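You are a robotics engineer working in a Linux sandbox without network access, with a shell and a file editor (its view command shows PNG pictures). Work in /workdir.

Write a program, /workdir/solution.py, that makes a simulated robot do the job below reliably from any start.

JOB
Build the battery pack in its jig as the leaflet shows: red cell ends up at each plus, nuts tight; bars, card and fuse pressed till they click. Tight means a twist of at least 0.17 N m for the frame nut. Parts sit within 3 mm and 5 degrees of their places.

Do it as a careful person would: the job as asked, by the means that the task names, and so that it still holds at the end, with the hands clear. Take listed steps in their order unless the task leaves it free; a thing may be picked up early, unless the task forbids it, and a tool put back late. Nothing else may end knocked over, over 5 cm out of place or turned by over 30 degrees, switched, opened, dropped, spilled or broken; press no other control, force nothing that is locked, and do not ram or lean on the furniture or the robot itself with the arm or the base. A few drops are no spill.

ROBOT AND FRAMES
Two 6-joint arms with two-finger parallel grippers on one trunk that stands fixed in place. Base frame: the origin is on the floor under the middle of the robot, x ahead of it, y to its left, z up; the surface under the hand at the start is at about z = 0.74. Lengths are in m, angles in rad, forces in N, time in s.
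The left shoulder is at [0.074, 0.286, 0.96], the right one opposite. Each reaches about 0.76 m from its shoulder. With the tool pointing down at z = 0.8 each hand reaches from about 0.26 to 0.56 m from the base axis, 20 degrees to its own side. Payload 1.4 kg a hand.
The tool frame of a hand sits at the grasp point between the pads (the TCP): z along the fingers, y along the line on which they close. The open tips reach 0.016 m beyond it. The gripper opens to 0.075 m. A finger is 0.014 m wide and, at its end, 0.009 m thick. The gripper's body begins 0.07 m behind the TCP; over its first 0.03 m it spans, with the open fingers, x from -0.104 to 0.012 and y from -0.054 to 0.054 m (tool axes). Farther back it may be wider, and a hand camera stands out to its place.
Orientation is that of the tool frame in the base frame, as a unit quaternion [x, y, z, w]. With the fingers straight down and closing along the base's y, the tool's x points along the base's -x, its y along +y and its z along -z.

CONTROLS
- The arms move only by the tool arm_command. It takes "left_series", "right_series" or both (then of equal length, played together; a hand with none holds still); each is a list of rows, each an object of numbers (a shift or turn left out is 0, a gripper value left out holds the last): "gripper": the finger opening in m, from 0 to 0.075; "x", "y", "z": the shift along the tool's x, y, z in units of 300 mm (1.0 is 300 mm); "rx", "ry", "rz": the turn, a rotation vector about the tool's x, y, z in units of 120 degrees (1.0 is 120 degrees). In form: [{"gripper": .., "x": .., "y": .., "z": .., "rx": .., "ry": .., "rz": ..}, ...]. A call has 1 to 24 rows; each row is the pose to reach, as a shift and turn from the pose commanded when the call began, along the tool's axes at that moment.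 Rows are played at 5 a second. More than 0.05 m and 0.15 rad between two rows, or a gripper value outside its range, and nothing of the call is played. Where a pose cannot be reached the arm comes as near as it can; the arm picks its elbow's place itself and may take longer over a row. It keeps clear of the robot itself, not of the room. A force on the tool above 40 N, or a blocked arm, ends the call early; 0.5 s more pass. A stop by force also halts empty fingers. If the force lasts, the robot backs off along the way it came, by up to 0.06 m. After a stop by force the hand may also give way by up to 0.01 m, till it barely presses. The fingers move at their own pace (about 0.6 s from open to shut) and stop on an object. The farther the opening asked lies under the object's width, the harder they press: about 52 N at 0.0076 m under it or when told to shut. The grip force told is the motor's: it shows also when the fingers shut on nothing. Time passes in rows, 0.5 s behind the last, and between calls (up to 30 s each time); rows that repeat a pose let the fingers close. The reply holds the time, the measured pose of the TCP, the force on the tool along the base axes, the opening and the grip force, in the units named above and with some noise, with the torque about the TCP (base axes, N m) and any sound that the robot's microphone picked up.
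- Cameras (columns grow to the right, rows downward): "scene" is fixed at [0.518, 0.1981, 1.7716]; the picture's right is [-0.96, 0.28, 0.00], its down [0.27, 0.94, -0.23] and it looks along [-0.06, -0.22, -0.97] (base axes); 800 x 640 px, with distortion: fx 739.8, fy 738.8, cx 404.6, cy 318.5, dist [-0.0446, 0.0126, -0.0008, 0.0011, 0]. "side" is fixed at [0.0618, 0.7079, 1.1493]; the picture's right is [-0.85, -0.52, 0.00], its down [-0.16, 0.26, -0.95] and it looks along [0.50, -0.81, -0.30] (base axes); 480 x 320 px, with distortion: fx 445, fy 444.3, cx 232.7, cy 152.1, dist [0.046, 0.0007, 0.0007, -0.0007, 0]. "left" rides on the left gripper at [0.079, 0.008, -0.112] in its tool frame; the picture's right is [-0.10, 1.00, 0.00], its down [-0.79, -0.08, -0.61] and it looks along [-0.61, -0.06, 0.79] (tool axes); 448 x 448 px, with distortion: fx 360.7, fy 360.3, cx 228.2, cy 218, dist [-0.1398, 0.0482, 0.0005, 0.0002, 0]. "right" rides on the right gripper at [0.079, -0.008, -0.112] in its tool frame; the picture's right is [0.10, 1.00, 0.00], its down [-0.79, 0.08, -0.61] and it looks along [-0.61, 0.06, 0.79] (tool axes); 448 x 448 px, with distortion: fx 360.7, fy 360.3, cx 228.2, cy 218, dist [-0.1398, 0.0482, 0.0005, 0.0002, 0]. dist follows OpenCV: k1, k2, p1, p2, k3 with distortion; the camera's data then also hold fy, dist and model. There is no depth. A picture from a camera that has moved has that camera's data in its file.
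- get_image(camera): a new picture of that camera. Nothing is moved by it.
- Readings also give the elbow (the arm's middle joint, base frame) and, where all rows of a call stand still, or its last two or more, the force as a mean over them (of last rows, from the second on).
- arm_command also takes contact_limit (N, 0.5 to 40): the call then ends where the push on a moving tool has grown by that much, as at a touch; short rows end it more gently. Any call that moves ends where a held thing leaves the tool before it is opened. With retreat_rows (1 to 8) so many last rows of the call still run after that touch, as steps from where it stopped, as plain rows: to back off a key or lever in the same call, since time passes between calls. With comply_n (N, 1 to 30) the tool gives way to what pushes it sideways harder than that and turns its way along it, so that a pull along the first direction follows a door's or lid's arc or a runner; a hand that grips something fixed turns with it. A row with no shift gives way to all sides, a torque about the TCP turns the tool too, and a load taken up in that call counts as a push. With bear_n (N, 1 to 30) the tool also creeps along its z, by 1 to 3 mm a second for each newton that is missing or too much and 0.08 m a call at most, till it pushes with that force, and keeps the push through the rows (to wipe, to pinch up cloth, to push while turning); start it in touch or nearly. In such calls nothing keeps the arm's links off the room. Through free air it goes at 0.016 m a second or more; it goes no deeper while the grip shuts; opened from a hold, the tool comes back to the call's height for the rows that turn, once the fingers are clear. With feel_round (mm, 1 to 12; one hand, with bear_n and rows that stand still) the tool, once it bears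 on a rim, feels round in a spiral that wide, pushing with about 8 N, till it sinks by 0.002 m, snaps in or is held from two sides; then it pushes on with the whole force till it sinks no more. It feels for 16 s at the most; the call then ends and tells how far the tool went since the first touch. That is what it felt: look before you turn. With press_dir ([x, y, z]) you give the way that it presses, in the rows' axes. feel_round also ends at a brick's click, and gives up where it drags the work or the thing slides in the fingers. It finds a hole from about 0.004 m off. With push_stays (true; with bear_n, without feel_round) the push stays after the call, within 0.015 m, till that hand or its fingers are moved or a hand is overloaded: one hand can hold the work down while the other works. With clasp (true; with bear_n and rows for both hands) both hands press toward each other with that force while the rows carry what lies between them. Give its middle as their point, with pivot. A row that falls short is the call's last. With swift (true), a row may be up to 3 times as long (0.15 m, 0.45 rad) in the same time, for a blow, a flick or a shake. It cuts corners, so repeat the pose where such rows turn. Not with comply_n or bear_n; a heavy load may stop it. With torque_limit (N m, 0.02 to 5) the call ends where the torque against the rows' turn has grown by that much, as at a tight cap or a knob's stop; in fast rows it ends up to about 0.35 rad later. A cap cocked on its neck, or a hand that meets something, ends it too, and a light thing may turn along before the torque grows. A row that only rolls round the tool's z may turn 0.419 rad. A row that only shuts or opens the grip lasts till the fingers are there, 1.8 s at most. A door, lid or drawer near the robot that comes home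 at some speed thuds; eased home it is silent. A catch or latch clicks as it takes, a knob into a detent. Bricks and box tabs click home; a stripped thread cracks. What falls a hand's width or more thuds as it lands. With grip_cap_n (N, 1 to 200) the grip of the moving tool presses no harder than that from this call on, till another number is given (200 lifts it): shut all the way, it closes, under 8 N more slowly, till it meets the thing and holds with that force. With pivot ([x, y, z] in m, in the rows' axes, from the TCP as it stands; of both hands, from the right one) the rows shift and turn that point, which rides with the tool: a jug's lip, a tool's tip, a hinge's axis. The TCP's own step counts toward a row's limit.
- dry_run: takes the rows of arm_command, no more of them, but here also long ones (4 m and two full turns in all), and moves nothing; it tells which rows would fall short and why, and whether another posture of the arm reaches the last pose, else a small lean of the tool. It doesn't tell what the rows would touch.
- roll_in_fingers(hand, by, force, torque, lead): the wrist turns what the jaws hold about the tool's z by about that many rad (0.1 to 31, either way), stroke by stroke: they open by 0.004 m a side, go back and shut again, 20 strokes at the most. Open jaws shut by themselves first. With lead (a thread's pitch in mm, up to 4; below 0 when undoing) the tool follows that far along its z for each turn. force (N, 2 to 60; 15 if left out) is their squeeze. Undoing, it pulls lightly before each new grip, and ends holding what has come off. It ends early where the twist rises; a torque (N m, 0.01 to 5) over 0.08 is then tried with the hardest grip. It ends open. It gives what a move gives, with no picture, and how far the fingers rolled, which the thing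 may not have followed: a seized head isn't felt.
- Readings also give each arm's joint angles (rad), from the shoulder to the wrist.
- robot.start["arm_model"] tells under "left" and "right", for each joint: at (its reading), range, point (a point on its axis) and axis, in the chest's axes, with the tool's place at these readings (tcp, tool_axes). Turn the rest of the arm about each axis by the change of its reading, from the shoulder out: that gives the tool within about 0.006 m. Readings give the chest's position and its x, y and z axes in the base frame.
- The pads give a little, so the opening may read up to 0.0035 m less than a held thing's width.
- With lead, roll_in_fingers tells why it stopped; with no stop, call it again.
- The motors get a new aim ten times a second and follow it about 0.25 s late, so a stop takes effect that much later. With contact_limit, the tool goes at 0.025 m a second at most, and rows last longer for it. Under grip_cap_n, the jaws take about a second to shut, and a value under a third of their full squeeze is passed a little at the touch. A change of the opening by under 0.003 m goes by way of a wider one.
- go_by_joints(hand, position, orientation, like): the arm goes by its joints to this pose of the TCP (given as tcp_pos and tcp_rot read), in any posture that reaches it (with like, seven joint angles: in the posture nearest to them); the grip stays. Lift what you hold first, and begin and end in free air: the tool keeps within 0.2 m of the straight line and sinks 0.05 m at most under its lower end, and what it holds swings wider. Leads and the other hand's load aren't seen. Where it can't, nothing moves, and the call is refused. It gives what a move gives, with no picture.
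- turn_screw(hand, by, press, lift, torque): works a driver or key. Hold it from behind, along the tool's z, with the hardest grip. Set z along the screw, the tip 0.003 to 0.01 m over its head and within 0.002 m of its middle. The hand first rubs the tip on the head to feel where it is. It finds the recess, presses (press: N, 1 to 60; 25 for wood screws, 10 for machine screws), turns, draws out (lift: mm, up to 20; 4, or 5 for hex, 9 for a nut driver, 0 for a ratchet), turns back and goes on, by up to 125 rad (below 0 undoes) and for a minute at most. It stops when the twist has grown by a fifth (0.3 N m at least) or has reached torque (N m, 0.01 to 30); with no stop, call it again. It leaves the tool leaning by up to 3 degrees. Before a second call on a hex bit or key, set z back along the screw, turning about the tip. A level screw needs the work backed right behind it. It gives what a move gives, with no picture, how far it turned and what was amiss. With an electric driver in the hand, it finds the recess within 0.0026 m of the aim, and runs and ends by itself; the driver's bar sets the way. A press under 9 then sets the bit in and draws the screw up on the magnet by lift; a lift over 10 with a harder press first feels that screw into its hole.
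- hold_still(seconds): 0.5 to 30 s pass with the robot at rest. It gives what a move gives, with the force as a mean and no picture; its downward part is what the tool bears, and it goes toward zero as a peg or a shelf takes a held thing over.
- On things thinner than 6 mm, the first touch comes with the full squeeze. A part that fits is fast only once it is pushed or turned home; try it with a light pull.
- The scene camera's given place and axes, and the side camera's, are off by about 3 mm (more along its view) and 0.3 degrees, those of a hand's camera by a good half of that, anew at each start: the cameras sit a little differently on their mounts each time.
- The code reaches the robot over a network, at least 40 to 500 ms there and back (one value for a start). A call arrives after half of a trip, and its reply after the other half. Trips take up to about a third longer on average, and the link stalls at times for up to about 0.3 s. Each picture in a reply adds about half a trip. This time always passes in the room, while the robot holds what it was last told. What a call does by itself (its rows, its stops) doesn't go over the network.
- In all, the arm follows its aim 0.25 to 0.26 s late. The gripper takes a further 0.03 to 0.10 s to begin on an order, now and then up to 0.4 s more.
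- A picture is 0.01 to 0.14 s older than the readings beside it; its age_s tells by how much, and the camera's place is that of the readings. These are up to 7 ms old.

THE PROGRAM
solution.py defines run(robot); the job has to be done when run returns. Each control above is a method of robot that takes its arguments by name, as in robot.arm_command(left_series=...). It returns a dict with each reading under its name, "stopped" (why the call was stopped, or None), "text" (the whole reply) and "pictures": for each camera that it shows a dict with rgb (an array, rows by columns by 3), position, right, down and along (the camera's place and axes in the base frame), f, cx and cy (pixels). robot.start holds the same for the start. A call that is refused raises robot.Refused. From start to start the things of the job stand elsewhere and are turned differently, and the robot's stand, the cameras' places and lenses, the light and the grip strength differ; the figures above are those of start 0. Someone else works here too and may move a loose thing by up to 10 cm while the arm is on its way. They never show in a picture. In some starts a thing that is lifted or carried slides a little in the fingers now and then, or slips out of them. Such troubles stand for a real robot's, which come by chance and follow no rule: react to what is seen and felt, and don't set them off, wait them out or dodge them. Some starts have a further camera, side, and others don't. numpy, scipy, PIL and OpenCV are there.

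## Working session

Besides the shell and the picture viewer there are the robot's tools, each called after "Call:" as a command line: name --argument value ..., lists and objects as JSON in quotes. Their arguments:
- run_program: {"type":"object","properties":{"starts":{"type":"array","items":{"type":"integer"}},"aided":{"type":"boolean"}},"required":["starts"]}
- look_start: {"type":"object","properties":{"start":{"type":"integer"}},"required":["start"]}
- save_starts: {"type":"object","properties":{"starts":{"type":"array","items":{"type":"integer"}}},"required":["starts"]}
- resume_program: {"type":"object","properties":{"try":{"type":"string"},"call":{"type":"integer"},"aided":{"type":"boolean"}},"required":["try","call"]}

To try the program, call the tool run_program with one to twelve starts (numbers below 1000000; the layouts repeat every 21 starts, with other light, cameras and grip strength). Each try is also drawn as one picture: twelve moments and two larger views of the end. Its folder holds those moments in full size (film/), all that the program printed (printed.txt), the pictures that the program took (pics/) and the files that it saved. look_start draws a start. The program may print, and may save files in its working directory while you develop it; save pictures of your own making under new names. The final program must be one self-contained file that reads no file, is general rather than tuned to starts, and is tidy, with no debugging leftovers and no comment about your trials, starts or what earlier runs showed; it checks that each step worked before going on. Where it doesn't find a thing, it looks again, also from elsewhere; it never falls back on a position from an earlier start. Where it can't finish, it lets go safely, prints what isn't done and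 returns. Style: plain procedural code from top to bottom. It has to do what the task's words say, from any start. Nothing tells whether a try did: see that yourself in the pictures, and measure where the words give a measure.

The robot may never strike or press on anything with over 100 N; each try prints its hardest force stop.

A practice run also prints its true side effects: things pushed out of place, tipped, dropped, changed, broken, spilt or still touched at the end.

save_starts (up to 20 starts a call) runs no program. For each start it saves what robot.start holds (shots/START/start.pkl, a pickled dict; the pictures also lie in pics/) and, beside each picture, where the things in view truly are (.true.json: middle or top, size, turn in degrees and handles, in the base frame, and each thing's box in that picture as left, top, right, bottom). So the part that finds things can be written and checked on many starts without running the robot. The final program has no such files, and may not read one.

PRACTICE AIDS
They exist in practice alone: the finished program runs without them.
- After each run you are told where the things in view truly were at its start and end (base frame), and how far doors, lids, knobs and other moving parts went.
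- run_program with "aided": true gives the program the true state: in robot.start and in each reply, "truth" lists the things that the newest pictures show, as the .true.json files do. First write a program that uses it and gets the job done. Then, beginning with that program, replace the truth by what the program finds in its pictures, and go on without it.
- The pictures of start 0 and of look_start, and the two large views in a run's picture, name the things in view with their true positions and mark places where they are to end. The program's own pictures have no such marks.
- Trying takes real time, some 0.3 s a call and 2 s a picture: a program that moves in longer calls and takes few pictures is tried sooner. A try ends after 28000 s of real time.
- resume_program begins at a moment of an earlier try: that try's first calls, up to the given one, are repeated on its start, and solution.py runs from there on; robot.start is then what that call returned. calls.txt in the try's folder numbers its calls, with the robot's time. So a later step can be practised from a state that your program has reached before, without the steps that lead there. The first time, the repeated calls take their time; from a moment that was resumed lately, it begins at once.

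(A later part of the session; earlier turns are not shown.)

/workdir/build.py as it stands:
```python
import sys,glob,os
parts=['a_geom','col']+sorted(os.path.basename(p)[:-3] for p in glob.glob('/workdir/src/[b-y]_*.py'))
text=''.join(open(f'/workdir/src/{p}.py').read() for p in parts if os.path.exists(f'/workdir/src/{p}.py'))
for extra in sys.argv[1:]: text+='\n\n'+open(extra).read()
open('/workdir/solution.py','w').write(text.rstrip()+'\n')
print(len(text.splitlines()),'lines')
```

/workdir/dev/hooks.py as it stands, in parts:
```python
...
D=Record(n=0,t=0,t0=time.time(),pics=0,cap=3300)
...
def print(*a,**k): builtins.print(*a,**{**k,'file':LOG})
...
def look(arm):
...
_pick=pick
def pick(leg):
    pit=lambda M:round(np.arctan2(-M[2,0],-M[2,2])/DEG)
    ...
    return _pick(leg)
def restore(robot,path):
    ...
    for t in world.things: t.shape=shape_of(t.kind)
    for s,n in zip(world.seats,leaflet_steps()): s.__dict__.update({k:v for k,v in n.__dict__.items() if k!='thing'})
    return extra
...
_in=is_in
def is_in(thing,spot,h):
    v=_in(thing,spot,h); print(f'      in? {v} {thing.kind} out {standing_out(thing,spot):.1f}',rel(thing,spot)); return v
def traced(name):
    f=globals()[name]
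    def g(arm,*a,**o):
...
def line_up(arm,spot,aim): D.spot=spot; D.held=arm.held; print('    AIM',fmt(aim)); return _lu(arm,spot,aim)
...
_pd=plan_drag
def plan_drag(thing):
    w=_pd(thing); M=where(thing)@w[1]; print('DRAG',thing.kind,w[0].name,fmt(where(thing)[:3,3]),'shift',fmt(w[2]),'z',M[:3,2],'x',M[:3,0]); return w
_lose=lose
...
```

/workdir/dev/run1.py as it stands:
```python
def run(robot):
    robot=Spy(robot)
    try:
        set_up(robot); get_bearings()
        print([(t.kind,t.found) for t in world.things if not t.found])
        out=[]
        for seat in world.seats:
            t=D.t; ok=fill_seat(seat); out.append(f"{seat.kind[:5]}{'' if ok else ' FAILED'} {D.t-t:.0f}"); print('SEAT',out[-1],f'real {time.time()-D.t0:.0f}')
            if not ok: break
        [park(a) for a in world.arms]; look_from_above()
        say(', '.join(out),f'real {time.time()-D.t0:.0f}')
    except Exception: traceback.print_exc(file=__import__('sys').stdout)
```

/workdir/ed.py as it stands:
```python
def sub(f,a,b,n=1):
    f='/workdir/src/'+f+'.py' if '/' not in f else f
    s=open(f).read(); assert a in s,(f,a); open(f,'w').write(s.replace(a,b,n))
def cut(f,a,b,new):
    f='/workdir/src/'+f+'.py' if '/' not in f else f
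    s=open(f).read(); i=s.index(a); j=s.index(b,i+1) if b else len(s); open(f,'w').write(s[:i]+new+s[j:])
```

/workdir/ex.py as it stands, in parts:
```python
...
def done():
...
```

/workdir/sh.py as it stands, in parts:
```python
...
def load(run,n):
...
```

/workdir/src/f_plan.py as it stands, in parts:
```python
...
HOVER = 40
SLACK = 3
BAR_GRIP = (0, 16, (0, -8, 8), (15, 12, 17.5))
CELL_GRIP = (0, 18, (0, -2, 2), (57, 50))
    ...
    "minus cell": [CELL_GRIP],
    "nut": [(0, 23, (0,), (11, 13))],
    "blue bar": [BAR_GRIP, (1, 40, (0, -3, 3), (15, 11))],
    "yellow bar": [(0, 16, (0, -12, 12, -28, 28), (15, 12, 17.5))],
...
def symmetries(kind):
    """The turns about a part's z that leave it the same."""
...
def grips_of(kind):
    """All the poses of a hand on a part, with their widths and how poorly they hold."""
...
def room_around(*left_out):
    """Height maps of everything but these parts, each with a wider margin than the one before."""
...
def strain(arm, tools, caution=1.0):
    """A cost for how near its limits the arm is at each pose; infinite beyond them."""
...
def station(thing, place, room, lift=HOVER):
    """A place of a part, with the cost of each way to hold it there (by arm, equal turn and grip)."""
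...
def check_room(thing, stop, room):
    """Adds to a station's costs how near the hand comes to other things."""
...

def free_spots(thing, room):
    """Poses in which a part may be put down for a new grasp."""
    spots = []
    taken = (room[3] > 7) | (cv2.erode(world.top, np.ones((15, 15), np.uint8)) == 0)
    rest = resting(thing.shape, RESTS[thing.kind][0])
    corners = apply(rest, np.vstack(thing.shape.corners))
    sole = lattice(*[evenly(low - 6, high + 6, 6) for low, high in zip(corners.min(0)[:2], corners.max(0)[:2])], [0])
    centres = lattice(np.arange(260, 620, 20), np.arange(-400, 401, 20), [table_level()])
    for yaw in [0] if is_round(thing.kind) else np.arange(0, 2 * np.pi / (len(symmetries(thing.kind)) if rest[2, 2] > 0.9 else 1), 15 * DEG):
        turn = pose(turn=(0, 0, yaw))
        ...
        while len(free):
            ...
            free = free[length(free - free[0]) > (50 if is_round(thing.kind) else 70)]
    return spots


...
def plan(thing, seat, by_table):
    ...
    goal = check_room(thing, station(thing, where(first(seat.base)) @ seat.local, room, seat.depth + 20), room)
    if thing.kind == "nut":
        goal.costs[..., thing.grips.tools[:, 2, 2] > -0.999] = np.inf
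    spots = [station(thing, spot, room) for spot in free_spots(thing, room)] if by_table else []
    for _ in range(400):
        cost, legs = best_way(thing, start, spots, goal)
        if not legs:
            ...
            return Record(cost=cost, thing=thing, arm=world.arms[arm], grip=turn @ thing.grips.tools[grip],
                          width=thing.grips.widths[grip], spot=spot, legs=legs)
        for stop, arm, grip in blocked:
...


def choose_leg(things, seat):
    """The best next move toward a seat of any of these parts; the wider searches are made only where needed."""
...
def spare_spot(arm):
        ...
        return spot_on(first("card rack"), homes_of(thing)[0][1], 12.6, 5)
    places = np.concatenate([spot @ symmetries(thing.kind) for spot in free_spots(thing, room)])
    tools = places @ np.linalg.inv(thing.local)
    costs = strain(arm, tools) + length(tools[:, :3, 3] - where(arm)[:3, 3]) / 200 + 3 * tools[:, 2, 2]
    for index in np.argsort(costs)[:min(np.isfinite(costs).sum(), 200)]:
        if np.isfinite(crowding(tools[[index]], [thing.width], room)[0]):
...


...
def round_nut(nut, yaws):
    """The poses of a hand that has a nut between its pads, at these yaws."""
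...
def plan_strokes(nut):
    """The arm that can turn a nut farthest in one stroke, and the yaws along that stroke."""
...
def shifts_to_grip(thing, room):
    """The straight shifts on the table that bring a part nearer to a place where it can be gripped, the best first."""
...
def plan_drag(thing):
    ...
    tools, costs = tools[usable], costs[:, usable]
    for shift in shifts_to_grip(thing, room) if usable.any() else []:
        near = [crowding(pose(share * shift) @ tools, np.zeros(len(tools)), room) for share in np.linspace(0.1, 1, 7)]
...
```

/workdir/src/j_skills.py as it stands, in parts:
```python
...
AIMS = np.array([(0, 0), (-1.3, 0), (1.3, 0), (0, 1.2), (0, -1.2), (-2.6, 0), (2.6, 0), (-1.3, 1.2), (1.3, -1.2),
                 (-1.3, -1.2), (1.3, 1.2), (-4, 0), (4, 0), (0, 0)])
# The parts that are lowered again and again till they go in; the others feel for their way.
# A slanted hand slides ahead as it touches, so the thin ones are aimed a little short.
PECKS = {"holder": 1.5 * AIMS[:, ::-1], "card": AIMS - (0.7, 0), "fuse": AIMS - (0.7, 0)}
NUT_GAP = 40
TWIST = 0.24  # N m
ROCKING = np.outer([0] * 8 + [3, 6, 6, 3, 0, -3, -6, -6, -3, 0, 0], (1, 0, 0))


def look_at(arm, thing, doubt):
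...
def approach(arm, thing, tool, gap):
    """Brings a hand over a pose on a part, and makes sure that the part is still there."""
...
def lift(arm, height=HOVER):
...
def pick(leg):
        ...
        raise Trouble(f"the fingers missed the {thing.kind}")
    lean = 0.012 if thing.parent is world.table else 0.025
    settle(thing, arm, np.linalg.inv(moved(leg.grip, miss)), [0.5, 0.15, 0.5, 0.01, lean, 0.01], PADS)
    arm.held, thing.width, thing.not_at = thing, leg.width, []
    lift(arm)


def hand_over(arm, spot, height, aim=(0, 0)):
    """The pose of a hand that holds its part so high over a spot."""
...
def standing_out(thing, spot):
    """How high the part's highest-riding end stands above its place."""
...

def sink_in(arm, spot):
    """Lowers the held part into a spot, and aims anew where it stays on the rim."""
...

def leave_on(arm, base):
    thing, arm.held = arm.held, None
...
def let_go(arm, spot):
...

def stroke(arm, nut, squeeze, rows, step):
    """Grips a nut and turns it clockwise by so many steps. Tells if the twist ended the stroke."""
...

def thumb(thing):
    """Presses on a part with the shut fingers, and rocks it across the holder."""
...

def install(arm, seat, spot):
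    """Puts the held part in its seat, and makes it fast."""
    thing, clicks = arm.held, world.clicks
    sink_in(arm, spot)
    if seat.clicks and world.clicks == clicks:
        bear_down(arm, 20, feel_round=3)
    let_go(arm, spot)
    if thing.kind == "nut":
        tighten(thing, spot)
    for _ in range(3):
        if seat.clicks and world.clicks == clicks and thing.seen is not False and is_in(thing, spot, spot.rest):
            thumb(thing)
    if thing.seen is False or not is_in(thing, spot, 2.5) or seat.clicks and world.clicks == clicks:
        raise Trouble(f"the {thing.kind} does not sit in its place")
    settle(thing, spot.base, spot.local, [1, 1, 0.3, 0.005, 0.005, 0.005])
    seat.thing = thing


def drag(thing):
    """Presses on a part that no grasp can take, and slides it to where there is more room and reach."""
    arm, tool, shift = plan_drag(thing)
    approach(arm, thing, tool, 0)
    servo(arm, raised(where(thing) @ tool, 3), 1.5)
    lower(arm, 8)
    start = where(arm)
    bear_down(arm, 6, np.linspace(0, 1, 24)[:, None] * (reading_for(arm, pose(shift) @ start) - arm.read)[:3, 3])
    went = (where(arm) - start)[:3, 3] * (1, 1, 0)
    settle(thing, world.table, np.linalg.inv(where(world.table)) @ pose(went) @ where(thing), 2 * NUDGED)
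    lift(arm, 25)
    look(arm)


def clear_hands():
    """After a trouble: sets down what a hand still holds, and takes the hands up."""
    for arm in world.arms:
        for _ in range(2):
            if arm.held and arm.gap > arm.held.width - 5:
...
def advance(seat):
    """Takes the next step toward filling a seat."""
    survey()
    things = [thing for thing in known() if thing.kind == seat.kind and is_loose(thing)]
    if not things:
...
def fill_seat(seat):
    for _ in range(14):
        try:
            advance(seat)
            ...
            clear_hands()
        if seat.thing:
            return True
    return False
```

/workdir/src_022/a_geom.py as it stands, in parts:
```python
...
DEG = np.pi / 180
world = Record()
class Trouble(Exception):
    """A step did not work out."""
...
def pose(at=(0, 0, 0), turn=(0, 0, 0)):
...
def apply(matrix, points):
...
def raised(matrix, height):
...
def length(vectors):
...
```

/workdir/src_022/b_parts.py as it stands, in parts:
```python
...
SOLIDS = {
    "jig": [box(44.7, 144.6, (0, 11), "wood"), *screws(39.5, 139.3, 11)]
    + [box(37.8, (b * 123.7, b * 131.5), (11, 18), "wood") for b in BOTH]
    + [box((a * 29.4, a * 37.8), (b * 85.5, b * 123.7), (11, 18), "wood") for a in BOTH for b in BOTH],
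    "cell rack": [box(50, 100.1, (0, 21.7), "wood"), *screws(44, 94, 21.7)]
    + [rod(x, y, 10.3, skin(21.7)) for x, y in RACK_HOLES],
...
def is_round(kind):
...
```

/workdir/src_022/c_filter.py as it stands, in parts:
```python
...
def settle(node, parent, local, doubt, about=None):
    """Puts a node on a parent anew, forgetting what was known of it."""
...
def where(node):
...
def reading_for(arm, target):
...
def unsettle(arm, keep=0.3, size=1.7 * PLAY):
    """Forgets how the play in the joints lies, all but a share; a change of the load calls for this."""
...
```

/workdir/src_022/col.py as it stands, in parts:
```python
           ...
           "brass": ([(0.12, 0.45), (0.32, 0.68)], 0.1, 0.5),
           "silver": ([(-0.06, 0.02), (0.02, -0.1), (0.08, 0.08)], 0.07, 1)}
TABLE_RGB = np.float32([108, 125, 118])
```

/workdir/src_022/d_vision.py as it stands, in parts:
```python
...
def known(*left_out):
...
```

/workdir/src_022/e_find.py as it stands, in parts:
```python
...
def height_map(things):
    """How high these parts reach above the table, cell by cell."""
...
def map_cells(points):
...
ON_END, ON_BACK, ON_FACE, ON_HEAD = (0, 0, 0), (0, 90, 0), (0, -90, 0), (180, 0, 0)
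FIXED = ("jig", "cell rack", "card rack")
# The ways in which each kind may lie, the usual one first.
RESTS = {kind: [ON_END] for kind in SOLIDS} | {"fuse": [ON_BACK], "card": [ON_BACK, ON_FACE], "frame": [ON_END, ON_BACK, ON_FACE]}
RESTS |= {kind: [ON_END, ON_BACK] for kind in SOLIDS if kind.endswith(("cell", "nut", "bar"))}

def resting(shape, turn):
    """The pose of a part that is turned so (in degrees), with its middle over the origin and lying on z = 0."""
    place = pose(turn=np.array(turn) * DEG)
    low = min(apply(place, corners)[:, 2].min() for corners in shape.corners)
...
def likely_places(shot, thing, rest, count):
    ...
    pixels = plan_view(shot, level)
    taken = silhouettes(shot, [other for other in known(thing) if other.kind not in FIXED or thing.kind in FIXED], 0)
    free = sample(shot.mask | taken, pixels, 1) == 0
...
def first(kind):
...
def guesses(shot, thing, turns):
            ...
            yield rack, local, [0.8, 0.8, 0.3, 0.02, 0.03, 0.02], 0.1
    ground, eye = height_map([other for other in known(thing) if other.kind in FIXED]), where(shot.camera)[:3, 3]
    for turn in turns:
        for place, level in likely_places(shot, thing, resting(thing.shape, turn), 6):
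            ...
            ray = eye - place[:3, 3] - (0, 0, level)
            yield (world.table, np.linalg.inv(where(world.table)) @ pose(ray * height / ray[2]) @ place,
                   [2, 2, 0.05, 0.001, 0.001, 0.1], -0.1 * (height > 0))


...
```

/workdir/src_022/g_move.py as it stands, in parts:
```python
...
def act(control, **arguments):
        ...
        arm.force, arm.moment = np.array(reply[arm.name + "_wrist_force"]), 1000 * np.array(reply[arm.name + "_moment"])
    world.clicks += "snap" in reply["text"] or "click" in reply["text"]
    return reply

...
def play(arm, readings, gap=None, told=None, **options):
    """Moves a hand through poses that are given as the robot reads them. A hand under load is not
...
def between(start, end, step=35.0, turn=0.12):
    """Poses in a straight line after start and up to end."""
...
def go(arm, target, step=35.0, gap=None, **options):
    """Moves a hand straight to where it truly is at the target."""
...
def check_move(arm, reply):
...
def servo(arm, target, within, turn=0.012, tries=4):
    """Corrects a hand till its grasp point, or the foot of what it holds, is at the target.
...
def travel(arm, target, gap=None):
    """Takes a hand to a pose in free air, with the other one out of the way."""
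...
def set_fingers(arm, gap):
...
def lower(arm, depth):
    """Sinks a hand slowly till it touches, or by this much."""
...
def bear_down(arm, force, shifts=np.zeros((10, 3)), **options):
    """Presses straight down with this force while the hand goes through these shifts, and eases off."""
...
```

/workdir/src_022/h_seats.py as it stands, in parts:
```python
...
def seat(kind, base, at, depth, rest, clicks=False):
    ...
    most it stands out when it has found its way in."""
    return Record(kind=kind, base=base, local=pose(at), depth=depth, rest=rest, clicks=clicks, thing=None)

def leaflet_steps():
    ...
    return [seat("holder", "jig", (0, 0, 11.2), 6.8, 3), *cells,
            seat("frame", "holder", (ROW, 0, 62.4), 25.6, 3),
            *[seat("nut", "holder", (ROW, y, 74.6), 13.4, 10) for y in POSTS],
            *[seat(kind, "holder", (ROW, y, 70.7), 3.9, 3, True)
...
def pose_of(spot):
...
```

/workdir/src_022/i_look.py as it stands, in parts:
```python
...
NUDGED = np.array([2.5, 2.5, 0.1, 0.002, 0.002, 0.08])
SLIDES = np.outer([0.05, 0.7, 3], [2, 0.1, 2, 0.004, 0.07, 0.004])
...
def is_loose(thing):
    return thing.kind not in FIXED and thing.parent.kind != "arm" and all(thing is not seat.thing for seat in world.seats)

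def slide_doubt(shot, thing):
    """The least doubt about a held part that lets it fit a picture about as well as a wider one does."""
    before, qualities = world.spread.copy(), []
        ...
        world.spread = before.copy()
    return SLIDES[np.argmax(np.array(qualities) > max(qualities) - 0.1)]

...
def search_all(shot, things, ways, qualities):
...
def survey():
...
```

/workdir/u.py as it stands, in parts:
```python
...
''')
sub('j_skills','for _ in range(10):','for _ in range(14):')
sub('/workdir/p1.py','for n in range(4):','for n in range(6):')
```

```bash
cd /workdir; cat > /tmp/e.py <<'EOF'
from ed import *
sub('col','"silver": ([(-0.06, 0.02), (0.02, -0.1), (0.08, 0.08)]','"silver": ([(-0.06, 0.02), (0.02, -0.1), (0.07, -0.27), (0.08, 0.08)]')
sub('i_look','''    return SLIDES[np.argmax(np.array(qualities) > max(qualities) - 0.1)]''','''    return SLIDES[np.argmax(np.array(qualities) - (0, 0.1, 0.15))]''')
sub('i_look','"""The least doubt about a held part that lets it fit a picture about as well as a wider one does."""','"""How far a held part may have slid: a wider doubt counts only if the part then fits the picture clearly better."""')
# rests
cut('e_find','RESTS = {kind','\n\ndef resting','''RESTS = {kind: [ON_END] for kind in SOLIDS} | {"fuse": [ON_BACK], "card": [ON_BACK, ON_FACE]}
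RESTS |= {kind: [ON_END, ON_BACK] for kind in SOLIDS if kind.endswith("cell")}
RESTS |= {kind: [ON_END, ON_BACK, ON_HEAD] for kind in SOLIDS if kind.endswith(("nut", "bar"))}
RESTS["frame"] = [ON_END, ON_BACK, ON_FACE]
''')
sub('e_find','''            yield (world.table, np.linalg.inv(where(world.table)) @ pose(ray * height / ray[2]) @ place,
                   [2, 2, 0.05, 0.001, 0.001, 0.1], -0.1 * (height > 0))
''','''            local = np.linalg.inv(where(world.table)) @ pose(ray * height / ray[2]) @ place
            yield world.table, local, [2, 2, 0.05, 0.001, 0.001, 0.1], -0.1 * (height > 0)
            if shot.camera is not world.scene and thing.not_at:
                yield world.table, raised(local, 4), [4, 4, 4, 0.12, 0.12, 0.1], -0.2
''')
sub('e_find','''    ground, eye = height_map([other for other in known(thing) if other.kind in FIXED]), where(shot.camera)[:3, 3]
''','''    for seat in world.seats:
        if seat.part is thing:
            yield first(seat.base), raised(seat.local, 2), [1, 1, 2, 0.02, 0.02, 0.02], 0
    ground, eye = height_map([other for other in known(thing) if is_ground(other)]), where(shot.camera)[:3, 3]
''')
sub('e_find','if other.kind not in FIXED or thing.kind in FIXED], 0)','if not is_ground(other) or thing.kind in FIXED], 0)')
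sub('e_find','def resting(shape','''def is_ground(thing):
    """Tells if other parts may have come to lie on this one."""
    return thing.kind in FIXED or thing.parent.kind == "jig"


def resting(shape''')
sub('h_seats','clicks=clicks, thing=None)','clicks=clicks, part=None, done=False)')
sub('h_seats','62.4), 25.6, 3)','61.6), 26.4, 3.5)'); sub('h_seats','74.6), 13.4, 10)','74.1), 13.9, 10)')
sub('i_look','''all(thing is not seat.thing for seat in world.seats)''','''not any(seat.done and seat.part is thing for seat in world.seats)''')
# planner
sub('f_plan','"nut": [(0, 23, (0,), (11, 13))]','"nut": [(0, 23, (0,), (11, 13, 4.5))]')
sub('f_plan','BAR_GRIP = (0, 16, (0, -8, 8), (15, 12, 17.5))','BAR_GRIPS = [(0, 16, (0, -8, 8), (15, 12, 17.5)), (1, 40, (0, -3.5, 3.5), (15, 11, 5))]')
sub('f_plan','[BAR_GRIP, (1, 40, (0, -3, 3), (15, 11))]','BAR_GRIPS',2)
sub('f_plan','''    if thing.kind == "nut":
        goal.costs[..., thing.grips.tools[:, 2, 2] > -0.999] = np.inf
    spots = [station(thing, spot, room) for spot in free_spots(thing, room)] if by_table else []
''','''    turns = RESTS[thing.kind][:1 if is_as_usual(thing) else 2] if by_table else []
    spots = [station(thing, spot, room) for turn in turns for spot in free_spots(thing, turn, room)]
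''')
sub('f_plan','def free_spots(thing, room):\n    """Poses in which a part may be put down for a new grasp."""','''def is_as_usual(thing):
    """Tells if a part stands upright or lies in its usual way."""
    usual = resting(thing.shape, RESTS[thing.kind][0])[2, :3]
    return where(thing)[2, 2] > 0.8 or (where(thing) @ symmetries(thing.kind))[:, 2, :3].dot(usual).max() > 0.8


def free_spots(thing, turn, room):
    """Poses in which a part that is turned so may be put down for a new grasp."""''')
sub('f_plan','rest = resting(thing.shape, RESTS[thing.kind][0])\n    corners','rest = resting(thing.shape, turn)\n    corners')
cut('f_plan','    for yaw in [0] if is_round','    return spots','''    for yaw in np.arange(0, 2 * np.pi / (len(symmetries(thing.kind)) if rest[2, 2] > 0.9 else 1) - 0.01, 15 * DEG):
        spin = pose(turn=(0, 0, yaw))
        free = centres[~taken[map_cells(centres[:, None] + apply(spin, sole))].any(1)]
        while len(free):
            spots.append(pose(free[0]) @ spin @ rest)
            free = free[length(free - free[0]) > (50 if is_round(thing.kind) and rest[2, 2] > 0.9 else 70)]
''')
cut('f_plan','    places = np.concatenate([spot @','    tools = places','''    places = np.array([spot @ equal for turn in RESTS[thing.kind] for spot in free_spots(thing, turn, room)
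                       for equal in symmetries(thing.kind)])
''')
sub('f_plan','+ 3 * tools[:, 2, 2]\n','+ 3 * tools[:, 2, 2] - places[:, 2, 2]\n')
sub('f_plan','''def plan_drag(thing):
    """The arm, its pose on a part that lies flat, and the shift by which it slides the part."""''','''def shifts_to_topple(thing):
    """The shifts of its top that tip a long part from its side onto its underside, or from its head onto a side."""
    across, _, up = (where(thing)[:3, :3].T * (1, 1, 0))
    return [-15 * up] if length(up) > 0.7 else [15 * across, -15 * across]


def plan_drag(thing):
    """The arm, its pose on a part, and the shift by which it slides the part or tips it over."""''')
sub('f_plan','''    for shift in shifts_to_grip(thing, room) if usable.any() else []:''','''    toppled = where(thing)[2, 2] < 0.5 and thing.kind.endswith(("bar", "frame"))
    for shift in [] if not usable.any() else shifts_to_topple(thing) if toppled else shifts_to_grip(thing, room):''')
sub('f_plan',', spot=spot, legs=legs)',', spot=spot, legs=legs)')
# skills
cut('j_skills','# The parts that are lowered again','NUT_GAP','''# The parts that are lowered again and again till they go in; the others feel for their way.
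# A slanted hand slides ahead as it touches, so the thin ones are aimed a little short.
PECKS = {"plus cell": AIMS[[0, 0, 1, 2, 3, 4]], "minus cell": AIMS[[0, 0, 1, 2, 3, 4]],
         "card": AIMS - (0.7, 0), "fuse": AIMS - (0.7, 0)}
# The path on which the holder is slid over the jig's rim.
ZIGZAG = np.c_[6 * np.sin(np.arange(1, 25) * np.pi / 4), np.minimum(7, 10 * np.sin(np.arange(1, 25) * np.pi / 24)), np.zeros(24)]
''')
sub('j_skills','TWIST = 0.24  # N m\n','''# The squeeze (N) and the twist (N m) with which a nut is run down, and with which it is tightened.
RUNNING, TIGHTENING = (15, 0.11), (36, 0.26)
''')
cut('j_skills','def sink_in(','def leave_on','''def feel_way(arm, spot):
    """Slides the held part about on the rim of its spot, with a light push, till it drops in."""
    if arm.held.kind != "holder":
        bear_down(arm, 8, feel_round=4)
        return
    for way in 1, -1, 1:
        if standing_out(arm.held, spot) > spot.rest:
            bear_down(arm, 4, way * ZIGZAG @ pose_of(spot)[:3, :3].T)


def sink_in(arm, spot):
    """Lowers the held part into a spot, and aims anew where it stays on the rim."""
    thing = arm.held
    # A cell's foot can be seen only while it is above its neighbours.
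    entry = 70 if thing.kind.endswith("cell") and np.isfinite(strain(arm, hand_over(arm, spot, 70))) else spot.depth + 20
    travel(arm, hand_over(arm, spot, entry))
    for aim in PECKS.get(thing.kind, AIMS[:5]):
        line_up(arm, spot, aim)
        lower(arm, spot.depth + 3)
        if standing_out(thing, spot) > 1.5:
            lower(arm, standing_out(thing, spot))
        if standing_out(thing, spot) > spot.rest and thing.kind not in PECKS:
            feel_way(arm, spot)
        look(arm)
        if is_in(thing, spot, spot.rest):
            return
        lift(arm, (entry if entry == 70 else spot.depth + 8) - standing_out(thing, spot))
    raise Trouble(f"the {thing.kind} does not go into its place")


''')
cut('j_skills','def stroke(','def thumb(','''def stroke(arm, nut, angles, squeeze, twist):
    """Grips a nut, turns it clockwise through these angles and lets go. Tells if the twist ended the stroke."""
    axis, start = pose(where(nut)[:3, 3]), where(arm)
    path = [axis @ pose((0, 0, -0.3 * angle), (0, 0, -angle)) @ np.linalg.inv(axis) @ start for angle in angles]
    reply = play(arm, [reading_for(arm, tool) for tool in path], 0, grip_cap_n=squeeze, torque_limit=twist)
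    stopped = "torque" in (reply["stopped"] or "") and arm.gap > 18
    play(arm, [arm.read], NUT_GAP, grip_cap_n=200)
    unsettle(arm)
    return stopped


def swing(arm, nut, yaws, end):
    """Turns an open hand round a nut to one of these yaws, and looks at it."""
    tools = round_nut(nut, yaws)
    now = (tools[:, :3, 0] @ where(arm)[:3, 0]).argmax()
    steps = np.linspace(now, end, abs(end - now) // 2 + 2).round().astype(int)
    check_move(arm, play(arm, [reading_for(arm, tools[k]) for k in steps[1:]], swift=True))
    look_at(arm, nut, [0.3, 0.3, 0.6, 0.005, 0.005, 0])


def tighten(nut, spot):
    """Runs down a nut that sits on its post with a light grip, and then tightens it slowly with a firm one."""
    arm, yaws = plan_strokes(nut)
    entry = strain(arm, raised(round_nut(nut, yaws), HOVER)).argmin()
    approach(arm, nut, np.linalg.inv(where(nut)) @ round_nut(nut, yaws)[entry], NUT_GAP)
    servo(arm, round_nut(nut, yaws)[entry], 1.5)
    for end in len(yaws) - 1, len(yaws) // 2, 0:
        swing(arm, nut, yaws, end)
    down = tight = False
    for _ in range(450 // len(yaws)):
        if tight or not is_in(nut, spot, spot.rest):
            break
        servo(arm, round_nut(nut, yaws)[0], 1.2, 0.02, 2)
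        stopped = stroke(arm, nut, 0.02 * np.arange(24), *TIGHTENING) if down else stroke(arm, nut, yaws[0] - yaws, *RUNNING)
        swing(arm, nut, yaws, 0)
        tight = down and stopped and is_in(nut, spot, 2)
        down = stopped or not down and is_in(nut, spot, -0.8)
    swing(arm, nut, yaws, entry)
    lift(arm)
    return tight


''')
cut('j_skills','def install(','def drag(','''def install(arm, seat, spot):
    """Puts the held part in its seat."""
    thing, seat.clicks_before = arm.held, world.clicks
    sink_in(arm, spot)
    if seat.clicks and world.clicks == seat.clicks_before:
        bear_down(arm, 20, feel_round=3)
    seat.part, seat.spot, seat.presses = thing, spot, 0
    let_go(arm, spot)


def is_waiting(seat):
    """Tells if a part sits in its seat, and has only to be made fast."""
    thing = seat.part
    return bool(thing) and thing.found and thing.seen is not False and is_in(thing, seat.spot, seat.rest) and seat.presses < 4


def fasten(seat):
    """Screws or presses home the part that sits in a seat."""
    thing, fast = seat.part, True
    seat.presses += 1
    if thing.kind == "nut":
        fast = tighten(thing, seat.spot)
    elif seat.clicks and world.clicks == seat.clicks_before or not is_in(thing, seat.spot, 2.5):
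        thumb(thing)
        fast = not seat.clicks or world.clicks > seat.clicks_before
    if not fast or thing.seen is False or not is_in(thing, seat.spot, 2.5):
        raise Trouble(f"the {thing.kind} is not fast in its place")
    finish(seat)


def finish(seat):
    settle(seat.part, seat.spot.base, seat.spot.local, [1, 1, 0.3, 0.005, 0.005, 0.005])
    seat.done = True


''')
sub('j_skills','''    arm.held, thing.width, thing.not_at = thing, leg.width, []
    lift(arm)
''','''    arm.held, thing.width, thing.not_at = thing, leg.width, []
    if base.kind == "holder":
        pull_out(arm, base)
    lift(arm)
''')
sub('j_skills','''    lean = 0.012 if thing.parent is world.table else 0.025
''','''    base = thing.parent
    lean = 0.012 if base is world.table else 0.025
''')
sub('j_skills','def pick(leg):','''def pull_out(arm, holder):
    """Draws a part gently out of the pack, and lets go of it if the pack would come along."""
    thing = arm.held
    if play(arm, between(arm.read, raised(arm.read, 7), 0.7), contact_limit=4)["stopped"]:
        leave_on(arm, holder)
        set_fingers(arm, thing.width + 2 * SLACK)
        for seat in world.seats:
            seat.presses = 0
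        raise Trouble(f"the {thing.kind} is stuck in the pack")


def pick(leg):''')
sub('j_skills','''    survey()
    things = [thing for thing in known() if thing.kind == seat.kind and is_loose(thing)]''','''    if is_waiting(seat):
        fasten(seat)
        return
    survey()
    things = [thing for thing in known() if thing.kind == seat.kind and is_loose(thing)]
    if is_waiting(seat):
        return''')
sub('j_skills','''    for _ in range(14):
        try:''','''    for _ in range(18):
        try:''')
sub('j_skills','        if seat.thing:\n','        if seat.done:\n')
sub('j_skills','''    settle(thing, world.table, np.linalg.inv(where(world.table)) @ pose(went) @ where(thing), 2 * NUDGED)
    lift(arm, 25)
    look(arm)
''','''    settle(thing, world.table, np.linalg.inv(where(world.table)) @ pose(went) @ where(thing), 2 * NUDGED)
    lift(arm, 25)
    shot = look(arm)
    if where(thing)[2, 2] < 0.5 or not thing.seen:
        thing.seen = None
        search_all(shot, [thing], None, [1.05])
''')
sub('/workdir/dev/hooks.py',"k!='thing'","k not in ('part','done')")
sub('/workdir/dev/hooks.py',"def is_in(thing,spot,h):\n    v=_in(thing,spot,h); print(","def is_in(thing,spot,h):\n    v=_in(thing,spot,h)\n    if getattr(D,'lastin',None)==(D.n,v): return v\n    D.lastin=(D.n,v); print(")
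EOF
PYTHONPATH=. python /tmp/e.py; grep -n "seat.thing\|\.thing\b" src/*.py | grep -v "leg.thing"; cat t2.py
```

```text
from lib import *
import lib
for k in map(int,sys.argv[2:]):
    V,s=logrun(k)
    class Rb:
        start=s
    lib.sweep=lambda *a:None
    lib.look_from_above=lambda:logged(V[0])
    t=time.time(); set_up(Rb()); shot=logged(V[0]); out=[]
    for th in world.things[3:]:
        r=fit_part(shot,th) if th.found else None
        if not th.found: out.append(th.kind+' MISSING')
        elif r.quality<1.2: out.append(f"{th.kind[:6]} {r.support:.2f}/{r.colour:.2f}")
    print(k,f'{time.time()-t:.0f}s',' '.join(out),flush=True)
    o=np.uint8(sample(draw(shot,1),plan_view(shot,0))); o[world.strangers>0,1]//=2; o[world.top==0]//=2; o[world.leaflets>0,2]=255
    save(o[::-1,::-1][50:380,100:].copy(),f'v/det{k}.png')
    out=[]
    for c in V[1:]:
        shot=logged(c); a=shot.camera.parent
        if a.gap>25: calibrate_camera(shot,a)
        align(shot)
        for th in known():
            follow(shot,th)
            if th.seen is False: out.append(f'{th.kind}!{th.result.support:.2f}/{th.result.colour:.2f}')
        for th in world.things:
            if not th.found:
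                th.seen=None; search_all(shot,[th],None,[1.05])
                if th.found: out.append(f'FOUND {th.kind} {th.result.support:.2f}/{th.result.colour:.2f} on {th.parent.kind}')
    print('    ',' '.join(out),'table',table_level().round(1),'astray',[t.kind for t in astray(logged(V[0]))],flush=True)
    [t.__dict__.pop("result",None) for t in world.things]; world.last=world.robot=None
    pickle.dump(world.__dict__,open(f'v/w{k}.pkl','wb'))
```

```bash
cd /workdir; python build.py dev/hooks.py dev/run1.py; python -m pyflakes solution.py 2>/dev/null | head; sed -n '/^def sink_in/,$p' src/j_skills.py | sed -n '/^def stroke/,/^def clear_hands/p' | head -130 | tail -75
```

```text
2115 lines
        stopped = stroke(arm, nut, 0.02 * np.arange(24), *TIGHTENING) if down else stroke(arm, nut, yaws[0] - yaws, *RUNNING)
        swing(arm, nut, yaws, 0)
        tight = down and stopped and is_in(nut, spot, 2)
        down = stopped or not down and is_in(nut, spot, -0.8)
    swing(arm, nut, yaws, entry)
    lift(arm)
    return tight


def thumb(thing):
    """Presses on a part with the shut fingers, and rocks it across the holder."""
    arm, tool = plan_press(thing)
    approach(arm, thing, tool, 0)
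    servo(arm, raised(where(thing) @ tool, 3), 0.7)
    clicks = world.clicks
    lower(arm, 8)
    if world.clicks == clicks:
        bear_down(arm, 25, ROCKING @ where(thing)[:3, :3].T)
    lift(arm, 25)
    look_at(arm, thing, JOLTED)


def install(arm, seat, spot):
    """Puts the held part in its seat."""
    thing, seat.clicks_before = arm.held, world.clicks
    sink_in(arm, spot)
    if seat.clicks and world.clicks == seat.clicks_before:
        bear_down(arm, 20, feel_round=3)
    seat.part, seat.spot, seat.presses = thing, spot, 0
    let_go(arm, spot)


def is_waiting(seat):
    """Tells if a part sits in its seat, and has only to be made fast."""
    thing = seat.part
    return bool(thing) and thing.found and thing.seen is not False and is_in(thing, seat.spot, seat.rest) and seat.presses < 4


def fasten(seat):
    """Screws or presses home the part that sits in a seat."""
    thing, fast = seat.part, True
    seat.presses += 1
    if thing.kind == "nut":
        fast = tighten(thing, seat.spot)
    elif seat.clicks and world.clicks == seat.clicks_before or not is_in(thing, seat.spot, 2.5):
        thumb(thing)
        fast = not seat.clicks or world.clicks > seat.clicks_before
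    if not fast or thing.seen is False or not is_in(thing, seat.spot, 2.5):
        raise Trouble(f"the {thing.kind} is not fast in its place")
    finish(seat)


def finish(seat):
    settle(seat.part, seat.spot.base, seat.spot.local, [1, 1, 0.3, 0.005, 0.005, 0.005])
    seat.done = True


def drag(thing):
    """Presses on a part that no grasp can take, and slides it to where there is more room and reach."""
    arm, tool, shift = plan_drag(thing)
    approach(arm, thing, tool, 0)
    servo(arm, raised(where(thing) @ tool, 3), 1.5)
    lower(arm, 8)
    start = where(arm)
    bear_down(arm, 6, np.linspace(0, 1, 24)[:, None] * (reading_for(arm, pose(shift) @ start) - arm.read)[:3, 3])
    went = (where(arm) - start)[:3, 3] * (1, 1, 0)
    settle(thing, world.table, np.linalg.inv(where(world.table)) @ pose(went) @ where(thing), 2 * NUDGED)
    lift(arm, 25)
    shot = look(arm)
    if where(thing)[2, 2] < 0.5 or not thing.seen:
        thing.seen = None
        search_all(shot, [thing], None, [1.05])


def clear_hands():
```

```bash
cd /workdir; cat > /tmp/e.py <<'EOF'
from ed import *
cut('j_skills','def stroke(','def swing(','''def stroke(arm, nut, angles, squeeze, twist):
    """Grips a nut, turns it clockwise through these angles and lets go. Tells what stopped the turn."""
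    axis, start = pose(where(nut)[:3, 3]), where(arm)
    path = [axis @ pose((0, 0, -0.3 * angle), (0, 0, -angle)) @ np.linalg.inv(axis) @ start for angle in angles]
    reply = play(arm, [arm.read] + [reading_for(arm, tool) for tool in path], 0, grip_cap_n=squeeze, torque_limit=twist)
    play(arm, [arm.read], NUT_GAP, grip_cap_n=200)
    unsettle(arm)
    return reply["stopped"] or ""


''')
cut('j_skills','        stopped = stroke(arm','    swing(arm, nut, yaws, entry)','''        stop = stroke(arm, nut, 0.02 * np.arange(1, 24), *TIGHTENING) if down else stroke(arm, nut, yaws[0] - yaws[1:], *RUNNING)
        swing(arm, nut, yaws, 0)
        tight = down and ("torque" in stop or "twist" in stop) and is_in(nut, spot, 2)
        down = bool(stop) or not down and is_in(nut, spot, 0)
''')
cut('j_skills','def is_waiting(','def finish(','''def is_waiting(seat):
    """Tells if a part sits in its seat, and has only to be made fast. A nut is never taken off again."""
    thing = seat.part
    return bool(thing) and thing.found and is_in(thing, seat.spot, seat.rest) and (seat.presses < 4 or thing.kind == "nut")


def fasten(seat):
    """Screws or presses home the part that sits in a seat."""
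    thing = seat.part
    seat.presses += 1

    def is_home():
        return thing.seen is not False and is_in(thing, seat.spot, 2.5) and world.clicks >= seat.clicks_before + seat.clicks

    if thing.kind != "nut" and not is_home():
        thumb(thing)
    if thing.kind == "nut" and not tighten(thing, seat.spot) or not is_home():
        raise Trouble(f"the {thing.kind} is not fast in its place")
    settle(thing, seat.spot.base, seat.spot.local, [1, 1, 0.3, 0.005, 0.005, 0.005])
    seat.done = True


''')
cut('j_skills','def finish(','def drag(','')
sub('j_skills','0.7), contact_limit=4)','0.7), contact_limit=3)')
sub('j_skills','if standing_out(arm.held, spot) > spot.rest:\n            bear_down(arm, 4','if standing_out(arm.held, spot) > 2.2:\n            bear_down(arm, 4')
sub('j_skills','''    thing = arm.held
    # A cell's foot''','''    thing, clicks = arm.held, world.clicks
    # A cell's foot''')
sub('j_skills','        if is_in(thing, spot, spot.rest):\n            return\n','        if is_in(thing, spot, spot.rest) or world.clicks > clicks:\n            return\n')
sub('g_move','''    world.clicks += "snap" in reply["text"] or "click" in reply["text"]
''','''    heard = reply["text"].partition("heard:")[2].split("\\n")[0]
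    world.clicks += heard.count("snap") + heard.count("click") - heard.count("pop")
''')
EOF
PYTHONPATH=. python /tmp/e.py; grep -h -o "heard: [a-z, ]*" runs/0[12]*/log.txt | sort | uniq -c; grep -h -B3 "pop" runs/0[12]*/log.txt | cut -c1-200 | head -20
cat > p6.py <<'EOF'
from lib import *
import resource
class Rb:
    def dry_run(self,**k): return {'text':'every row'}
rng=np.random.default_rng(int(sys.argv[1]))
pit=lambda M:round(np.arctan2(-M[2,0],-M[2,2])/DEG)
for k in map(int,sys.argv[3:]):
  for kind in sys.argv[2].split(','):
    for turn in RESTS[kind][kind not in('fuse','card'):]:
        world.__dict__.update(pickle.load(open(f'v/w{k}.pkl','rb'))); world.robot=Rb(); world.seats=leaflet_steps(); done=[]
        for s in world.seats:
            t=[t for t in known(*done) if t.kind==s.kind][0]
            if s.kind==kind: break
            done.append(t); settle(t,first(s.base),s.local,np.zeros(6)); s.part=t; s.done=True
        sp=[p for p in free_spots(t,turn,room_around(t)) if abs(p[1,3])<260 and p[0,3]<540]; P=sp[rng.integers(len(sp))]
        settle(t,world.table,np.linalg.inv(where(world.table))@P,np.zeros(6)); t0=time.time(); out=[]
        for n in range(4):
            p=choose_leg([t],s)
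            if p: out.append(f"{''.join('LR'[l[2]] for l in p.legs)} {p.cost:.0f} p{pit(where(t)@p.grip)}/{pit(pose_of(p.spot)@p.grip)} to{pose_of(p.spot)[:2,3].round()}"); break
            try: arm,tool,shift=plan_drag(t)
            except Trouble as e: out.append(str(e)); break
            out.append(f'DRAG {shift[:2].round()}'); t.local=pose(shift)@t.local
            if where(t)[2,2]<.5 and kind.endswith(('bar','frame')): break
        print(k,kind,turn,P[:2,3].round(),f'{time.time()-t0:.0f}s',*out,f'{resource.getrusage(0).ru_maxrss//1024}MB',flush=True)
EOF
export OMP_NUM_THREADS=1; (timeout 400 python p6.py 0 "plus cell,frame,nut" 1 4 9 > /tmp/a.txt 2>&1 &  timeout 400 python p6.py 1 "blue bar,yellow bar,card,fuse" 1 4 9 > /tmp/b.txt 2>&1; wait); cat /tmp/a.txt /tmp/b.txt
```

```text
      8 heard: snap
      8 heard: snap stopped in row 
      1 heard: thud
      1 heard: thud stops so far
      1 heard: thud, thud
      1 heard: thud, thud, thud stopped in row 
1 plus cell (0, 90, 0) [492. 151.] 3s LL 14 p15/15 to[312. 249.] 134MB
1 frame (0, 90, 0) [446. 200.] 2s DRAG [23. -0.] 173MB
1 frame (0, -90, 0) [ 434. -200.] 1s DRAG [-23.   0.] 173MB
1 nut (0, 90, 0) [538. 172.] 0s L 6 p-20/70 to[379. 133.] 173MB
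1 nut (180, 0, 0) [380. 200.] 3s LL 20 p-25/65 to[353. 324.] 173MB
4 plus cell (0, 90, 0) [ 309. -228.] 3s RR 13 p5/5 to[ 300. -207.] 173MB
4 frame (0, 90, 0) [294.   0.] 1s DRAG [-23.  -0.] 173MB
4 frame (0, -90, 0) [ 306. -240.] 1s DRAG [23. -0.] 173MB
4 nut (0, 90, 0) [454. 254.] 3s LL 16 p30/30 to[318. 232.] 173MB
4 nut (180, 0, 0) [400. 220.] 2s LL 21 p-25/65 to[372. 218.] 173MB
9 plus cell (0, 90, 0) [ 356. -232.] 0s R 7 p-25/65 to[388. 131.] 173MB
9 frame (0, 90, 0) [474. 142.] 1s DRAG [-22.   6.] 173MB
9 frame (0, -90, 0) [534. 182.] 1s DRAG [-22.   6.] 173MB
9 nut (0, 90, 0) [447. 224.] 3s LL 13 p5/5 to[364. 353.] 173MB
9 nut (180, 0, 0) [320. 240.] 3s LL 19 p-25/65 to[353. 364.] 173MB
1 blue bar (0, 90, 0) [388. 258.] 4s LRR 26 p10/10 to[388. 262.] 152MB
1 blue bar (180, 0, 0) [300.  -0.] 4s LLR 40 p-25/65 to[314. 294.] 153MB
1 yellow bar (0, 90, 0) [340. 208.] 2s DRAG [ 0. 23.] 153MB
1 yellow bar (180, 0, 0) [520. 220.] 2s DRAG [ 20. -12.] 153MB
1 card (0, 90, 0) [501.  80.] 9s DRAG [-48.   0.] DRAG [-28.   0.] DRAG [ 0. 28.] DRAG [ 0. 28.] 210MB
1 card (0, -90, 0) [494. 154.] 14s DRAG [-28.   0.] DRAG [ 0. 28.] DRAG [ 0. 28.] DRAG [-28.   0.] 210MB
1 fuse (0, 90, 0) [456.  55.] 3s LL 20 p10/10 to[312. 207.] 210MB
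4 blue bar (0, 90, 0) [513. 104.] 4s LLL 27 p20/20 to[316. 253.] 210MB
4 blue bar (180, 0, 0) [ 320. -220.] 3s DRAG [ 0. 23.] 210MB
4 yellow bar (0, 90, 0) [520. 192.] 2s DRAG [ -0. -23.] 210MB
4 yellow bar (180, 0, 0) [500. 160.] 2s DRAG [ 11. -20.] 210MB
4 card (0, 90, 0) [437. 170.] 6s DRAG [ 0. 28.] DRAG [-28.   0.] DRAG [-28.   0.] DRAG [ 0. 28.] 210MB
4 card (0, -90, 0) [480. 179.] 13s DRAG [ 0. 28.] DRAG [ 0. 28.] DRAG [-26.  26.] DRAG [-28.   0.] 210MB
4 fuse (0, 90, 0) [476.  95.] 2s R 13 p-20/70 to[348.  35.] 210MB
9 blue bar (0, 90, 0) [ 320. -208.] 6s RRL 26 p10/10 to[ 320. -288.] 210MB
9 blue bar (180, 0, 0) [500. 180.] 3s DRAG [-16.  16.] 210MB
9 yellow bar (0, 90, 0) [486.  86.] 2s DRAG [16. 16.] 210MB
9 yellow bar (180, 0, 0) [520. 120.] 2s DRAG [-23.   0.] 210MB
9 card (0, 90, 0) [442.  75.] 6s DRAG [ 0. 28.] DRAG [ 0. 28.] DRAG [  0. -28.] DRAG [ 0. 28.] 210MB
9 card (0, -90, 0) [459. 240.] 11s DRAG [ 0. 28.] DRAG [-28.   0.] DRAG [-28.   0.] DRAG [-28.   0.] 210MB
9 fuse (0, 90, 0) [512. 113.] 2s LR 19 p25/25 to[ 316. -165.] 210MB
```

```bash
cd /workdir; cat > p7.py <<'EOF'
from lib import *
class Rb:
    def dry_run(self,**k): return {'text':'every row'}
for k in (1,4,12):
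  for turn in RESTS['card']:
    world.__dict__.update(pickle.load(open(f'v/w{k}.pkl','rb'))); world.robot=Rb(); world.seats=leaflet_steps(); done=[]
    for s in world.seats:
        t=[t for t in known(*done) if t.kind==s.kind][0]
        if s.kind=='card': break
        done.append(t); settle(t,first(s.base),s.local,np.zeros(6)); s.part=t; s.done=True
    t.grips=grips_of('card'); room=room_around(t); T=t.grips.tools
    def show(name,c):
        ok=np.isfinite(c); a=np.round(np.arctan2(T[ok,0,2],-T[ok,2,2])/DEG); print(k,turn,name,sorted(set(a.astype(int).tolist())))
    sp=free_spots(t,turn,room); c=np.min([check_room(t,station(t,p,room),room).costs.min((0,1)) for p in sp[::4]],0); show('table',c)
    if turn==RESTS['card'][1]:
        show('goal',check_room(t,station(t,where(first(s.base))@s.local,room,33),room).costs.min((0,1)))
        for yaw in (0,np.pi): show('rack',check_room(t,station(t,where(first('card rack'))@pose((-25,0,4.3),(0,0,yaw)),room,33),room).costs.min((0,1)))
        print(where(first('card rack'))[:3].round(2).tolist(),where(first('holder'))[:3,0])
EOF
OMP_NUM_THREADS=1 python p7.py
```

```text
1 (0, 90, 0) table [80, 85, 90, 95, 100]
1 (0, -90, 0) table [-100, -95, -90, -85, -80]
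1 (0, -90, 0) goal [15, 20, 25, 30, 35, 40, 45, 50, 55, 60, 65, 70, 75]
1 (0, -90, 0) rack [-5, 0, 5, 10, 15, 20, 25, 30, 35, 40, 45, 50, 55, 60]
1 (0, -90, 0) rack [-60, -55, -50, -45, -40, -35, -30, -25, -20, -15, -10, -5, 0, 5]
[[1.0, -0.01, -0.0, 522.43], [0.01, 1.0, -0.0, -258.05], [0.0, 0.0, 1.0, 737.56]] [1. 0. 0.]
4 (0, 90, 0) table [80, 85, 90, 95, 100]
4 (0, -90, 0) table [-100, -95, -90, -85, -80]
4 (0, -90, 0) goal [40, 45, 50, 55, 60, 65, 70, 75]
4 (0, -90, 0) rack [-15, -10, -5, 0, 5, 10, 15, 20, 25, 30, 35, 40, 45, 50, 55, 60]
4 (0, -90, 0) rack [-60, -55, -50, -45, -40, -35, -30, -25, -20, -15, -10, -5, 0, 5, 10, 15]
[[1.0, -0.0, -0.0, 520.96], [0.0, 1.0, 0.0, -298.0], [0.0, -0.0, 1.0, 738.41]] [1. 0. 0.]
12 (0, 90, 0) table [80, 85, 90, 95, 100]
12 (0, -90, 0) table [-100, -95, -90, -85, -80]
12 (0, -90, 0) goal [40, 45, 50, 55, 60, 65, 70, 75]
12 (0, -90, 0) rack [5, 10, 15, 20, 25, 30, 35, 40, 45, 50, 55, 60]
12 (0, -90, 0) rack [-60, -55, -50, -45, -40, -35, -30, -25, -20, -15, -10, -5]
[[1.0, 0.01, -0.0, 586.26], [-0.01, 1.0, -0.0, -412.65], [0.0, 0.0, 1.0, 739.79]] [ 1.   -0.01 -0.  ]
```

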